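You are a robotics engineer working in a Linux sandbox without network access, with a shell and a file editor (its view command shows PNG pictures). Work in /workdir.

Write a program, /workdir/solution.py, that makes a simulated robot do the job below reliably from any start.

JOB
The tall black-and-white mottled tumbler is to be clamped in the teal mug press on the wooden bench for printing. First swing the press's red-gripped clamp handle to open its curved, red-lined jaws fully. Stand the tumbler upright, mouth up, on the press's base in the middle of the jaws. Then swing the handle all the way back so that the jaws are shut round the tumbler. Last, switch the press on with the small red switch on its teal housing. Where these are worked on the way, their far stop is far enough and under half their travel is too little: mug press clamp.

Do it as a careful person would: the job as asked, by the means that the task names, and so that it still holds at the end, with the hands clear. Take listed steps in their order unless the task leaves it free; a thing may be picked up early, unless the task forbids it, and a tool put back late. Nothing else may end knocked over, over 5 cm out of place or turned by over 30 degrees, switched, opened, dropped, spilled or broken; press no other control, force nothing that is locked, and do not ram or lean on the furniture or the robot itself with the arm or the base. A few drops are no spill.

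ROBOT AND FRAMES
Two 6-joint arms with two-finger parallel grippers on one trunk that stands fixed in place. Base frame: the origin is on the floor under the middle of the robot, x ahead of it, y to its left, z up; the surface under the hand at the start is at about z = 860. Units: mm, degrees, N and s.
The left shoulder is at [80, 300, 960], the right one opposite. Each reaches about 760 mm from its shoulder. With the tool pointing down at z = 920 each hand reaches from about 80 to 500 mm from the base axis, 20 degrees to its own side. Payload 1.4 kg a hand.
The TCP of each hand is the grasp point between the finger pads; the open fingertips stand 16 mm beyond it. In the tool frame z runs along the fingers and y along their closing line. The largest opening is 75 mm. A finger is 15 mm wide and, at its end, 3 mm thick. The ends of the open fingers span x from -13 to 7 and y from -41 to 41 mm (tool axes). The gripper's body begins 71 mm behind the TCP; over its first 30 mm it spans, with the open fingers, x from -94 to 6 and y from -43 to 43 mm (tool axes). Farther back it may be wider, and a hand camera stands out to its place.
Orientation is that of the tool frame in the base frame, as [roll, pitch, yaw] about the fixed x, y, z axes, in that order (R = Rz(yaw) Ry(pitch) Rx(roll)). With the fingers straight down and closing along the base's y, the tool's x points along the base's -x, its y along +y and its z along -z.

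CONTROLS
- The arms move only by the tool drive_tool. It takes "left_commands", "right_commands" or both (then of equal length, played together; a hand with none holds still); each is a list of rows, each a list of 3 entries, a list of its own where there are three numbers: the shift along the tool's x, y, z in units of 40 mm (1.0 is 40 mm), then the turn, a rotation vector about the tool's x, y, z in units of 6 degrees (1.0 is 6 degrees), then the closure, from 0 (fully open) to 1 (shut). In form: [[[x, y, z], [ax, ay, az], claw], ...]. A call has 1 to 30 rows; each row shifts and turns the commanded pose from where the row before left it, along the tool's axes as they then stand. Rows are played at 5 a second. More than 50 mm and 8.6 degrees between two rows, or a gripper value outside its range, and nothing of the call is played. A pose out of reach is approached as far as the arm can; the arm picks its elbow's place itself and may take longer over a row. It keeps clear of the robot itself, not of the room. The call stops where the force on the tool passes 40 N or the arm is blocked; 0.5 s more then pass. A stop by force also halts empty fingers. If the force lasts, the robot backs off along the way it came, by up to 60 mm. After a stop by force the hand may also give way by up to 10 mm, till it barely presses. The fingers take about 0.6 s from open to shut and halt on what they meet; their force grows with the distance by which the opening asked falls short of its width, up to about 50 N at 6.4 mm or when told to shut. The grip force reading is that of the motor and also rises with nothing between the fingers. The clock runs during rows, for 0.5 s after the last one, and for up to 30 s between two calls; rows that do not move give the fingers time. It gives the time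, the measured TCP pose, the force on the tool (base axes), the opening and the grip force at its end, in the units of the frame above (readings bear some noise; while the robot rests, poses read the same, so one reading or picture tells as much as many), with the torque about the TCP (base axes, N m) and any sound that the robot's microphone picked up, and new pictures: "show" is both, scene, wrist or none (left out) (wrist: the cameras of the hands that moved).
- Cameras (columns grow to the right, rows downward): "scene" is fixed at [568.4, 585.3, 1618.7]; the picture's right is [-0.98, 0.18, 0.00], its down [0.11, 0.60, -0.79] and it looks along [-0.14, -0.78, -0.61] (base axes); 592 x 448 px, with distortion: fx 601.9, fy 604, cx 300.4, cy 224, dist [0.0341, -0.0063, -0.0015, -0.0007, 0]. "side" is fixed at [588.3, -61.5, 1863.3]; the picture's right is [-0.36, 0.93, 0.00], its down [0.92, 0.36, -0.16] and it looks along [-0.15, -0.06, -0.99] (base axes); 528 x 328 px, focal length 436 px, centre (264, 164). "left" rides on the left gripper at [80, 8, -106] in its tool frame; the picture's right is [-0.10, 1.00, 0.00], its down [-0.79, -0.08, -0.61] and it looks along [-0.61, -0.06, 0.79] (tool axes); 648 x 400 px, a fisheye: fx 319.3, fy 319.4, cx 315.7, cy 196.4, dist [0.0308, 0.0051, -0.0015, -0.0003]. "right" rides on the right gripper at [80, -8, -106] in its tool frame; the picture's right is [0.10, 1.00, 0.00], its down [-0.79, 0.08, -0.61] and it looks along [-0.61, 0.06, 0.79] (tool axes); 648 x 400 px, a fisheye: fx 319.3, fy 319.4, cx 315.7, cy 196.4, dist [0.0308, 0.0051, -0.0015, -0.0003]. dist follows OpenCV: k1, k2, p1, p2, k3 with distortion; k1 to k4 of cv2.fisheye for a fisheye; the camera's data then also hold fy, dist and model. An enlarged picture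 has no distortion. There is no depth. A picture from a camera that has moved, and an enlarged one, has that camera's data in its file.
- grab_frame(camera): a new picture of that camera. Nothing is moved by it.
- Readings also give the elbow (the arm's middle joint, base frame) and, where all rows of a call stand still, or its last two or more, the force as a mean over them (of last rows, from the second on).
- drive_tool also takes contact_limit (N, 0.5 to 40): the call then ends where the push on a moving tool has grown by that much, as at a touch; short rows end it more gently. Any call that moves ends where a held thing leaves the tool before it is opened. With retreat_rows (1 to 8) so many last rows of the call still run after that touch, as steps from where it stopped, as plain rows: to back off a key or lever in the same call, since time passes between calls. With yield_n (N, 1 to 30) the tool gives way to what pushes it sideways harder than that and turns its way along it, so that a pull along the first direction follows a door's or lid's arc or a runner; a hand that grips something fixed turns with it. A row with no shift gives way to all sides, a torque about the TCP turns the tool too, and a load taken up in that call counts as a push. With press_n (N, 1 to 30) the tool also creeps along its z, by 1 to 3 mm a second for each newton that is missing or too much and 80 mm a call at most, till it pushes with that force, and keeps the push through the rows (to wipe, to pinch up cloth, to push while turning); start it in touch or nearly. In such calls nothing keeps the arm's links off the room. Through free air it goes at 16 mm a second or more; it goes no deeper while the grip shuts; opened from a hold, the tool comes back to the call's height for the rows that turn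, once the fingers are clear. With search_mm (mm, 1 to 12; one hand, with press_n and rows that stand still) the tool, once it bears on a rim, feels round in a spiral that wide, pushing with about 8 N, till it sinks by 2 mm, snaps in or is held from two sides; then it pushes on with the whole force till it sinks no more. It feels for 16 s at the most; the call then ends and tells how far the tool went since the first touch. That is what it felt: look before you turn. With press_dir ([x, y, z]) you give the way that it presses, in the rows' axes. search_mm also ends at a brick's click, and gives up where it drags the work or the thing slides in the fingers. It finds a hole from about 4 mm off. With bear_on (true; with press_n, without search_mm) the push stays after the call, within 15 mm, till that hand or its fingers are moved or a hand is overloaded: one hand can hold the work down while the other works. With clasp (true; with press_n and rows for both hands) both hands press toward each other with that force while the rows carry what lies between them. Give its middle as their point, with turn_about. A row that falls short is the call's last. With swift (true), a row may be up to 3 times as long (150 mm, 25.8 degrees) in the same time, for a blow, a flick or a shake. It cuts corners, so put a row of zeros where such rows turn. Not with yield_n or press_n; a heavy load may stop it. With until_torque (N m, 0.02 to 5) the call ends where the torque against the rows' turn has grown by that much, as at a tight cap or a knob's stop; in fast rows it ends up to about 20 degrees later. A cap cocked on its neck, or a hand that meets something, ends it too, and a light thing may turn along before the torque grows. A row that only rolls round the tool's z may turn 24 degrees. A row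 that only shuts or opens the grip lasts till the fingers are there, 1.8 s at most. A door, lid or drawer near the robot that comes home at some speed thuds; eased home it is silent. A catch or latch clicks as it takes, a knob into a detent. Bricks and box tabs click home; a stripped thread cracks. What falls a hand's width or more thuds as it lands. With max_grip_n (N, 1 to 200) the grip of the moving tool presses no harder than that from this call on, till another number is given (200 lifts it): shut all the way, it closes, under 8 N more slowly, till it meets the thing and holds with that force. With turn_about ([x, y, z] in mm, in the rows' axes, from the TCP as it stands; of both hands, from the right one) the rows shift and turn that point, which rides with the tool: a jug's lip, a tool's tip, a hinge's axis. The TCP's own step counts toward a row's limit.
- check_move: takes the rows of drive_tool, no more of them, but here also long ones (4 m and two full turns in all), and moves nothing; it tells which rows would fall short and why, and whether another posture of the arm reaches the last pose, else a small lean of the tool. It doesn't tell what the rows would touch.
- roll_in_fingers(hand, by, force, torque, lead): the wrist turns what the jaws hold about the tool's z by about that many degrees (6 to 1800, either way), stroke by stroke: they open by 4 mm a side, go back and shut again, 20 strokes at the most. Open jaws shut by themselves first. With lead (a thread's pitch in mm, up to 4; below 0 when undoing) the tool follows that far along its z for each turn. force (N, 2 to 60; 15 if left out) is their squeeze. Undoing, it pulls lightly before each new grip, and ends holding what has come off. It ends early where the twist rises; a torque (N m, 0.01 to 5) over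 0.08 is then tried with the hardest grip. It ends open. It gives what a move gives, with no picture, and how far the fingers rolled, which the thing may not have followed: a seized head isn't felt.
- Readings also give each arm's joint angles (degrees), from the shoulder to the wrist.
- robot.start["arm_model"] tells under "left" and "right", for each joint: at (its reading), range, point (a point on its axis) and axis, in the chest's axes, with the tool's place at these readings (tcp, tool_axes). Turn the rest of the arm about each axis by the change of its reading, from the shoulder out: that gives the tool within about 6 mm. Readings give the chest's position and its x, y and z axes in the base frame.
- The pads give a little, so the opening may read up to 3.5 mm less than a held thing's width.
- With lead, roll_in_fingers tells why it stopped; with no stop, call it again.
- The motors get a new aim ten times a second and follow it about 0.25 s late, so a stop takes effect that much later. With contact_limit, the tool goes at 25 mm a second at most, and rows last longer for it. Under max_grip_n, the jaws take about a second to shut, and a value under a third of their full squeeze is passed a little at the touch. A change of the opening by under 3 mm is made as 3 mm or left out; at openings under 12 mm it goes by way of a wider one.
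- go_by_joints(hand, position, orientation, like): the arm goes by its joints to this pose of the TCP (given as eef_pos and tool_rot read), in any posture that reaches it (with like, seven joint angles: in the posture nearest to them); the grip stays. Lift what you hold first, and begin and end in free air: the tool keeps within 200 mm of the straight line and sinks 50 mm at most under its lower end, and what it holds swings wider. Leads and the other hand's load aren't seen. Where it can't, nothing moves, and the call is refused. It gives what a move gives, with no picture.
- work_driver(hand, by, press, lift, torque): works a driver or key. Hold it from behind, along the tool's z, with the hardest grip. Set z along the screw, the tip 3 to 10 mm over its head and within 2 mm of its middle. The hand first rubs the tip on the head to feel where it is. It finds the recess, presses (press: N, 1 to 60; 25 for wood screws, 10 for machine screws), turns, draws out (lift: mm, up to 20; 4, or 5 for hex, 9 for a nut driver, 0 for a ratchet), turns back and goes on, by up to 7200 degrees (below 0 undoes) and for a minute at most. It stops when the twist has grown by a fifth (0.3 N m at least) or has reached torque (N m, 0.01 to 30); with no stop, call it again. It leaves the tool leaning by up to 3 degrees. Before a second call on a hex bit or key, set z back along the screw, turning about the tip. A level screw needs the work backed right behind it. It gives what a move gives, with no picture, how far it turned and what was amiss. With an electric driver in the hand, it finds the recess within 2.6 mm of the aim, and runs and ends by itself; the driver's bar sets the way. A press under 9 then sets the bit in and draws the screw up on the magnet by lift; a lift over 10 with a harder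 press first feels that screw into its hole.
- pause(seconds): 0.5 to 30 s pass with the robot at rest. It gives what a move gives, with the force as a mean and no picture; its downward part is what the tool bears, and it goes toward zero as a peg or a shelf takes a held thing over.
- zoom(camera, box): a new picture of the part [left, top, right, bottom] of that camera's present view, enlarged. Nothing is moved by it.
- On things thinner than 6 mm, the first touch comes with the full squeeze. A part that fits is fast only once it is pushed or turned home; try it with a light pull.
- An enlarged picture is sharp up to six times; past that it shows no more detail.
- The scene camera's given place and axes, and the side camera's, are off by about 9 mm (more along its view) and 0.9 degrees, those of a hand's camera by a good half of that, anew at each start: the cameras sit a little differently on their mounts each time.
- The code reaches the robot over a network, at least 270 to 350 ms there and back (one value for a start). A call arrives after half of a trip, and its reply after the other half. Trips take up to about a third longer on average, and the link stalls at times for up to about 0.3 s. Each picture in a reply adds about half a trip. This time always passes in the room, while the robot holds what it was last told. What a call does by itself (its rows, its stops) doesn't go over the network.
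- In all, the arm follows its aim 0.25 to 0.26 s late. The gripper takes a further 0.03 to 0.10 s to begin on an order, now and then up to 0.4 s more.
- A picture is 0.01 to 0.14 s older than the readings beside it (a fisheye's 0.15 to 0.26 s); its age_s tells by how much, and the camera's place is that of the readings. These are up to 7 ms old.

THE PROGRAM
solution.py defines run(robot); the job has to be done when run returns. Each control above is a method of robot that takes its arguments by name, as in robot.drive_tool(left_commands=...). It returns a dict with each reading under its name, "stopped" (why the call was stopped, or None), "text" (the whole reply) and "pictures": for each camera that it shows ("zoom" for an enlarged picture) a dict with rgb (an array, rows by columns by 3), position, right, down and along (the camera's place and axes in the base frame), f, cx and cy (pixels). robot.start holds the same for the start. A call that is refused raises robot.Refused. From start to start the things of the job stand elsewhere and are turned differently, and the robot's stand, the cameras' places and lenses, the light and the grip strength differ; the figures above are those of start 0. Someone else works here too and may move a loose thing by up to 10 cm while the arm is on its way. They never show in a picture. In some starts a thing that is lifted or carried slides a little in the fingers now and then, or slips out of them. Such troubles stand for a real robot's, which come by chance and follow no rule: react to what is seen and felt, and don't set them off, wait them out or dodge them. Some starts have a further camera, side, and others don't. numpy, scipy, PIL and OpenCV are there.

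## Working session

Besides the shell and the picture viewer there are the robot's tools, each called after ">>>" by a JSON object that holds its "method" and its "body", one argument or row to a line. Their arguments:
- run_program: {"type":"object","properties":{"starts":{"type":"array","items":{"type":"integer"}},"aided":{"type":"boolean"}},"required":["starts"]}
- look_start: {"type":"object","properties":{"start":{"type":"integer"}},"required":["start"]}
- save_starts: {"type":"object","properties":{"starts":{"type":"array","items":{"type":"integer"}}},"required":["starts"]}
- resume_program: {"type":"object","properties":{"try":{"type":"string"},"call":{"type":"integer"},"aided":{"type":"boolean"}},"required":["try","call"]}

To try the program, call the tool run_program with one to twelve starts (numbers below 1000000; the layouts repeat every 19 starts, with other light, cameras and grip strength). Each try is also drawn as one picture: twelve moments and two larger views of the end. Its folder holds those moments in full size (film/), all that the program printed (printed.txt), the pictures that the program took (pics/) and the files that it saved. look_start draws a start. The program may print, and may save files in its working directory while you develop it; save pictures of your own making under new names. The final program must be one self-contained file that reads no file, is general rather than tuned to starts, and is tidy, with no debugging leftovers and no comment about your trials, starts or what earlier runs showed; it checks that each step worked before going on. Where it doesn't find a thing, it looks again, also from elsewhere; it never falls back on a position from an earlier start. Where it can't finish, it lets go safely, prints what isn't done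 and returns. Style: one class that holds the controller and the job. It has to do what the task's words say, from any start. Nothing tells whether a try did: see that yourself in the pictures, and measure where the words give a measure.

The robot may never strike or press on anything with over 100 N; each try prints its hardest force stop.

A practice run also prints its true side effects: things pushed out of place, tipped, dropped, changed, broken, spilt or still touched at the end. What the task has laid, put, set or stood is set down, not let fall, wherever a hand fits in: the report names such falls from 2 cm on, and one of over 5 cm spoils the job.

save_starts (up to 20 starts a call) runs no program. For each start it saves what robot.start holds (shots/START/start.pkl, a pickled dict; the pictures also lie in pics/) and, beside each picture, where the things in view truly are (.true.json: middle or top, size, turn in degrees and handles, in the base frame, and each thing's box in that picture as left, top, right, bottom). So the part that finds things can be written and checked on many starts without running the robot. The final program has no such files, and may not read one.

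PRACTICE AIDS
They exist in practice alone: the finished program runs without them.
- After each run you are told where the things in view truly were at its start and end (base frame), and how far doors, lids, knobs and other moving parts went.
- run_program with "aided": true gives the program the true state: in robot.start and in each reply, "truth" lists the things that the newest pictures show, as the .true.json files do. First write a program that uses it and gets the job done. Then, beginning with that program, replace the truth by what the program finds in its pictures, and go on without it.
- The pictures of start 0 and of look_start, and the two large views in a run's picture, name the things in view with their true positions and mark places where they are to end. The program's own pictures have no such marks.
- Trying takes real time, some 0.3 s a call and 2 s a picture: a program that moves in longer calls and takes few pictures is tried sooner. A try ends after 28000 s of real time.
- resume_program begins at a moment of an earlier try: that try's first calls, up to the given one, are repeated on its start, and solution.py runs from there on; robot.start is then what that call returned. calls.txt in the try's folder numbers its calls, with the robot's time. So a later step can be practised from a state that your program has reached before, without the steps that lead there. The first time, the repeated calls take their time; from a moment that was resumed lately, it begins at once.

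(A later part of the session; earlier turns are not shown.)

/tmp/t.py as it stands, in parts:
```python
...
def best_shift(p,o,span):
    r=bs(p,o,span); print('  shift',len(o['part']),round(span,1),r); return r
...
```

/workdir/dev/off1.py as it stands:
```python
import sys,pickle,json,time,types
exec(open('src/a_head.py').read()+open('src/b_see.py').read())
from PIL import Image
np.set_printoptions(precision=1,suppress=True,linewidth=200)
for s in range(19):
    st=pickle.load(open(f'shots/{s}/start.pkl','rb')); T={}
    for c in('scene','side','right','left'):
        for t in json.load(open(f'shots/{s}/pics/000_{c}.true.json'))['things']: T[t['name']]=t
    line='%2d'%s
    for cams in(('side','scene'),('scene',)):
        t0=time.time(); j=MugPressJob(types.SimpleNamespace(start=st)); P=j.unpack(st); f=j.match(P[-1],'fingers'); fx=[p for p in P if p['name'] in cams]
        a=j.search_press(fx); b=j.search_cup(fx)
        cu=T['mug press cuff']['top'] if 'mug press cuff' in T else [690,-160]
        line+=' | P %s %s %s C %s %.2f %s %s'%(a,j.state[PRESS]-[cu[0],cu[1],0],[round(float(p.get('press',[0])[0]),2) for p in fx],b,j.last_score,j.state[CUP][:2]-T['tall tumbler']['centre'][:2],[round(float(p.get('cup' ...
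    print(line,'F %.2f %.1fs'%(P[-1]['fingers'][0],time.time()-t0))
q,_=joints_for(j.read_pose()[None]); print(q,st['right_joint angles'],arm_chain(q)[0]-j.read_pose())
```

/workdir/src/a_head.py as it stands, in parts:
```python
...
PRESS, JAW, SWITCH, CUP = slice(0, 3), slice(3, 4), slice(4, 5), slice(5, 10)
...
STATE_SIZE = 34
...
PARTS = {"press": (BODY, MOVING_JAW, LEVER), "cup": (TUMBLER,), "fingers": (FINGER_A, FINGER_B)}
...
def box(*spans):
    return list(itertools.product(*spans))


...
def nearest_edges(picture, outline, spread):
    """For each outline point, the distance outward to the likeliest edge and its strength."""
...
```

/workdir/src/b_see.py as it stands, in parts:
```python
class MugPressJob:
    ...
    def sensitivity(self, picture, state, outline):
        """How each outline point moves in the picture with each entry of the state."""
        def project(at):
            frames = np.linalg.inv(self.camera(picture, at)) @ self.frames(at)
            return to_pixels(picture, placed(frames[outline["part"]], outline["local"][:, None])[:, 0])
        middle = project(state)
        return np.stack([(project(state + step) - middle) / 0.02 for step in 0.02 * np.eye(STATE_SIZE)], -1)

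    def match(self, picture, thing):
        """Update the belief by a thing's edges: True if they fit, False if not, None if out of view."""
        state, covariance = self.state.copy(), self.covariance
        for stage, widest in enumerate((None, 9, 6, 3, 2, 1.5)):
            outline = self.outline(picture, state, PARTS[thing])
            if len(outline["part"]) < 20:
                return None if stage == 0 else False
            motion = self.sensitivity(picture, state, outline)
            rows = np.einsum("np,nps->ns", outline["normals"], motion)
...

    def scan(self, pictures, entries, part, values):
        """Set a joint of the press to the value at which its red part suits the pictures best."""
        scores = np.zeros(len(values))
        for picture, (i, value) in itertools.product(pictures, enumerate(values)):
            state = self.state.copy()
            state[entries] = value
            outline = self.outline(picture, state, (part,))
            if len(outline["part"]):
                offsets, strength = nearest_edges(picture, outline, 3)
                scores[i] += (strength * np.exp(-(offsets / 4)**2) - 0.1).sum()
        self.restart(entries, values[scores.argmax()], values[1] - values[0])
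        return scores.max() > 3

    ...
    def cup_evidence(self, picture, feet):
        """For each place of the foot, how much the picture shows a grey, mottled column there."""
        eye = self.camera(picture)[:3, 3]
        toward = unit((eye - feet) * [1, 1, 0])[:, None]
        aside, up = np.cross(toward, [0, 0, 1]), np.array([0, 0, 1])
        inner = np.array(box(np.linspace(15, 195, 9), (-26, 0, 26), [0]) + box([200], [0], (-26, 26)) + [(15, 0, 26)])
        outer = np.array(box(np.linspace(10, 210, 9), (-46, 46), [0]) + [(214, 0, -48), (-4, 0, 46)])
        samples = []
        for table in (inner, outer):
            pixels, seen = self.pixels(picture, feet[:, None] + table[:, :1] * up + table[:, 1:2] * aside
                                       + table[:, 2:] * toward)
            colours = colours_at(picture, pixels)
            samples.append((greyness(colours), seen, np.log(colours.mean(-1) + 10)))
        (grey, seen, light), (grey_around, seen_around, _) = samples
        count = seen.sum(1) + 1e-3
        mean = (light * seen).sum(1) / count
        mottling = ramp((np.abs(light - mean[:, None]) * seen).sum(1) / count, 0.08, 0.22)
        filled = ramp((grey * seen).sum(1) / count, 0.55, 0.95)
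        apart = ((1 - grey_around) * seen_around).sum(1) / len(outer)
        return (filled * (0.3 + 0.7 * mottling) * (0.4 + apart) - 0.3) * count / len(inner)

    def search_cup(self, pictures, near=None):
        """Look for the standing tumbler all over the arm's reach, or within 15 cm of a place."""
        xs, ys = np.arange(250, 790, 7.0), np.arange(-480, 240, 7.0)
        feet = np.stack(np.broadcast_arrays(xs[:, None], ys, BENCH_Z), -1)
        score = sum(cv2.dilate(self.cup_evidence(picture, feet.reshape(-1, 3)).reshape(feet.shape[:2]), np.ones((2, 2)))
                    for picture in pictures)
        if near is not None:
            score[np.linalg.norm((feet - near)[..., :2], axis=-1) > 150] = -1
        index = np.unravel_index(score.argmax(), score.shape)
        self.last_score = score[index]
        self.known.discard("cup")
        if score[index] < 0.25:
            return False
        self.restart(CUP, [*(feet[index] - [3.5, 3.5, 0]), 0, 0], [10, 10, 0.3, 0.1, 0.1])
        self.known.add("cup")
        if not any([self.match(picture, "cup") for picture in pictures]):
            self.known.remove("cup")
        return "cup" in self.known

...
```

```bash
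cd /workdir; python - <<'E'
s=open('src/b_see.py').read()
i=s.index('    def match('); j=s.index('    def scan(')
s=s[:i]+'''    def update(self, rows, wanted, weight):
        """The change of the state and its new covariance after measurements of rows @ change."""
        information = rows.T @ (weight[:, None] * rows)
        covariance = np.linalg.solve(np.eye(STATE_SIZE) + self.covariance @ information, self.covariance)
        return covariance @ rows.T @ (weight * wanted), (covariance + covariance.T) / 2

    def match(self, picture, thing):
        """Update the belief by a thing's edges: True if they fit, False if not, None if out of view."""
        state = self.state.copy()
        outline = self.outline(picture, state, PARTS[thing])
        if len(outline["part"]) < 25:
            return None
        drift = np.median(self.sensitivity(picture, state, outline), axis=0)
        span = min(3 * np.sqrt(np.linalg.eigvalsh(drift @ self.covariance @ drift.T)[-1]), 120)
        if span > 6:
            shift, step = best_shift(picture, outline, span)
            state += self.update(drift, shift, np.full(2, 1 / step**2))[0]
        for widest in (max(span / 8, 3), max(span / 14, 3), 3, 2, 1.5):
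            outline = self.outline(picture, state, PARTS[thing])
            if len(outline["part"]) < 20:
                return False
            rows = np.einsum("np,nps->ns", outline["normals"], self.sensitivity(picture, state, outline))
            spread = np.sqrt(np.einsum("ns,st,nt->n", rows, self.covariance, rows))
            misfit, strength = nearest_edges(picture, outline, np.clip(2 * spread, 1.5, widest))
            noise = np.hypot(widest / 2.5, 0.4 * picture["f"] / outline["distance"])
            wanted = misfit + rows @ (state - self.state)
            for _ in range(4):
                change, covariance = self.update(rows, wanted, 0.1 * strength * (strength > 0.12) / (noise**2 + misfit**2))
                misfit = wanted - rows @ change
            state = self.state + change
        fitting = (strength > 0.12) & (np.abs(misfit) < 2 * noise)
        picture[thing] = fitting.mean(), len(fitting)
        if fitting.mean() < 0.5:
            return False
        self.state, self.covariance = state, covariance
        return True

'''+s[j:]
s=s.replace('''        inner = np.array(box(np.linspace(15, 195, 9), (-26, 0, 26), [0]) + box([200], [0], (-26, 26)) + [(15, 0, 26)])
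        outer = np.array(box(np.linspace(10, 210, 9), (-46, 46), [0]) + [(214, 0, -48), (-4, 0, 46)])
''','''        inner = np.array(box(np.linspace(30, 190, 8), (-26, 0, 26), [0]) + box([205], (-18, -6, 6, 18), (-22, 22)))
        outer = np.array(box(np.linspace(10, 210, 8), (-46, 46), [0]) + box([215], (-25, -8, 8, 25), [-46]))
''')
s=s.replace("[10, 10, 0.3, 0.1, 0.1]","[18, 18, 0.3, 0.1, 0.1]").replace("np.arange(250, 790, 7.0), np.arange(-480, 240, 7.0)","np.arange(310, 790, 7.0), np.arange(-450, 240, 7.0)")
s=s.replace('''        self.known.add("cup")
        if not any([self.match(picture, "cup") for picture in pictures]):''','''        self.known.add("cup")
        if not any([self.match(picture, "cup") for picture in pictures]):''')
open('src/b_see.py','w').write(s)
s=open('dev/off1.py').read()
s=s.replace("j.state[CUP][:2]-T['tall tumbler']['centre'][:2]","j.state[CUP][:2]-T['tall tumbler']['centre'][:2]-(j.state[PRESS][:2]-cu[:2])").replace("P %s %s %s C","P %d %s %s C").replace("C %s %.2f","C %d %.2f")
s=s[:s.index('q,_=')]
open('dev/off1.py','w').write(s)
E
python dev/off1.py
```

```text
 0 | P 1 [ 5.7 -7.3 -0.1] [0.84, 0.91] C 1 2.09 [-1.4  0.9] [0.77, 0.88] | P 1 [ 5.3 -5.8  0. ] [0.91] C 1 1.00 [-0.7  0.6] [0.88] F 1.00 0.6s
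 1 | P 1 [-0.3  4.  -0.2] [0.8, 0.83] C 1 1.99 [-0.7 -0.6] [0.78, 0.61] | P 1 [-2.4 14.3  0.4] [0.73] C 1 0.87 [-1.2 -4.3] [0.7] F 0.76 0.6s
 2 | P 1 [ 5.9  0.1 -0.6] [0.81, 0.81] C 1 1.35 [-0.3  2.2] [0.96, 0.57] | P 1 [ 5.9 -0.  -1.1] [0.8] C 0 0.42 [318.6 279.5] [0.1] F 0.58 0.6s
 3 | P 1 [ 5.3 -1.8  0.3] [0.77, 0.85] C 1 2.00 [-0.4 -2.9] [0.85, 0.74] | P 1 [ 8.7 -2.3  0.4] [0.86] C 1 0.90 [-0.1 -2.3] [0.7] F 0.99 0.6s
 4 | P 1 [ 3.2  5.2 -0. ] [0.82, 0.75] C 1 1.79 [-0.9 -0.5] [0.91, 0.82] | P 1 [7.5 1.9 0.1] [0.78] C 1 0.78 [-1.5 -1.4] [0.81] F 0.99 0.6s
 5 | P 1 [ 4.2  3.8 -0. ] [0.77, 0.91] C 1 1.93 [-1.2 -1. ] [0.97, 0.91] | P 1 [5.9 0.7 0.1] [0.92] C 1 0.85 [-1.2 -1.2] [0.9] F 0.85 0.6s
 6 | P 1 [ 7.6 -0.4  0.3] [0.79, 0.91] C 1 1.80 [ 0.4 -2.7] [0.89, 0.75] | P 1 [-1.2 -2.6  0. ] [0.91] C 1 0.75 [ -2.1 -12.2] [0.86] F 0.84 0.6s
 7 | P 1 [ 0.8  5.6 -0.1] [0.79, 0.86] C 1 2.18 [0.1 0.1] [0.84, 0.92] | P 1 [-15.7  18.3  -0.7] [0.85] C 1 1.09 [ 2.4 -0.4] [0.94] F 0.99 0.6s
 8 | P 1 [-5.3  5.7 -0.1] [0.84, 0.86] C 1 1.83 [-0.4 -0.8] [0.94, 0.69] | P 1 [-14.9   3.7  -0.7] [0.86] C 1 0.80 [-0.8  0.6] [0.67] F 0.99 0.5s
 9 | P 1 [ 0.2  2.7 -0.2] [0.85, 0.86] C 1 0.89 [-1.3 -0.8] [0.81, 0.0] | P 1 [ 4.6  6.5 -0.6] [0.81] C 0 0.52 [-110.1  458. ] [0.33] F 0.97 0.5s
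10 | P 1 [-9.7 -1.2 -0. ] [0.81, 0.88] C 1 1.69 [-0.5 -1. ] [0.86, 0.74] | P 1 [-21.5 -15.2  -0.5] [0.89] C 1 0.70 [-1.8  1.2] [0.75] F 0.87 0.5s
11 | P 1 [-3.9  1.2  0.1] [0.85, 0.83] C 1 1.49 [-1.2 -1.5] [0.86, 0.86] | P 1 [-12.3   1.1   0.9] [0.83] C 0 0.46 [ -12.2 -188.6] [0.0] F 0.95 0.5s
12 | P 1 [-4.4  8.7  0.6] [0.8, 0.8] C 1 1.74 [-1.4 -3.1] [0.86, 0.78] | P 1 [-9.4 12.4  1. ] [0.8] C 1 0.63 [-1.6 -5.2] [0.77] F 0.97 0.6s
13 | P 1 [-12.1   5.    0. ] [0.82, 0.83] C 1 1.77 [-10.    0.1] [0.66, 0.38] | P 1 [-21.1   6.   -0.3] [0.82] C 1 0.90 [-3.6 -7.9] [0.84] F 1.00 0.6s
14 | P 1 [-6.3  4.5 -0.1] [0.65, 0.78] C 1 1.90 [-0.7  0.6] [0.88, 0.76] | P 1 [-13.2   2.2  -0. ] [0.78] C 1 0.94 [-0.4 -0. ] [0.75] F 0.98 0.5s
15 | P 1 [ 4.7  6.5 -0.1] [0.84, 0.9] C 1 2.05 [-0.1 -0.9] [0.91, 0.78] | P 1 [-3.5  2.8  0.4] [0.9] C 1 0.89 [-0.6 -3.4] [0.73] F 1.00 0.5s
16 | P 1 [ 8.6 -6.3 -0.6] [0.82, 0.82] C 1 1.49 [-1.7  0.6] [0.93, 0.88] | P 1 [ 3.7 -7.9 -0.6] [0.88] C 1 0.61 [-2.5  1.3] [0.92] F 0.89 0.5s
17 | P 1 [-5.3  3.5 -0.3] [0.59, 0.87] C 1 2.09 [-0.8 -3.7] [0.79, 0.44] | P 1 [-7.1 -2.3 -0.7] [0.83] C 1 0.94 [-0.9  4.6] [0.67] F 1.00 0.6s
18 | P 1 [10.   0.3 -0.4] [0.68, 0.88] C 1 2.08 [-1.5  0.8] [0.81, 0.83] | P 1 [16.9 -1.7 -0.8] [0.9] C 1 1.03 [-2.3  2.5] [0.84] F 0.99 0.6s
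```

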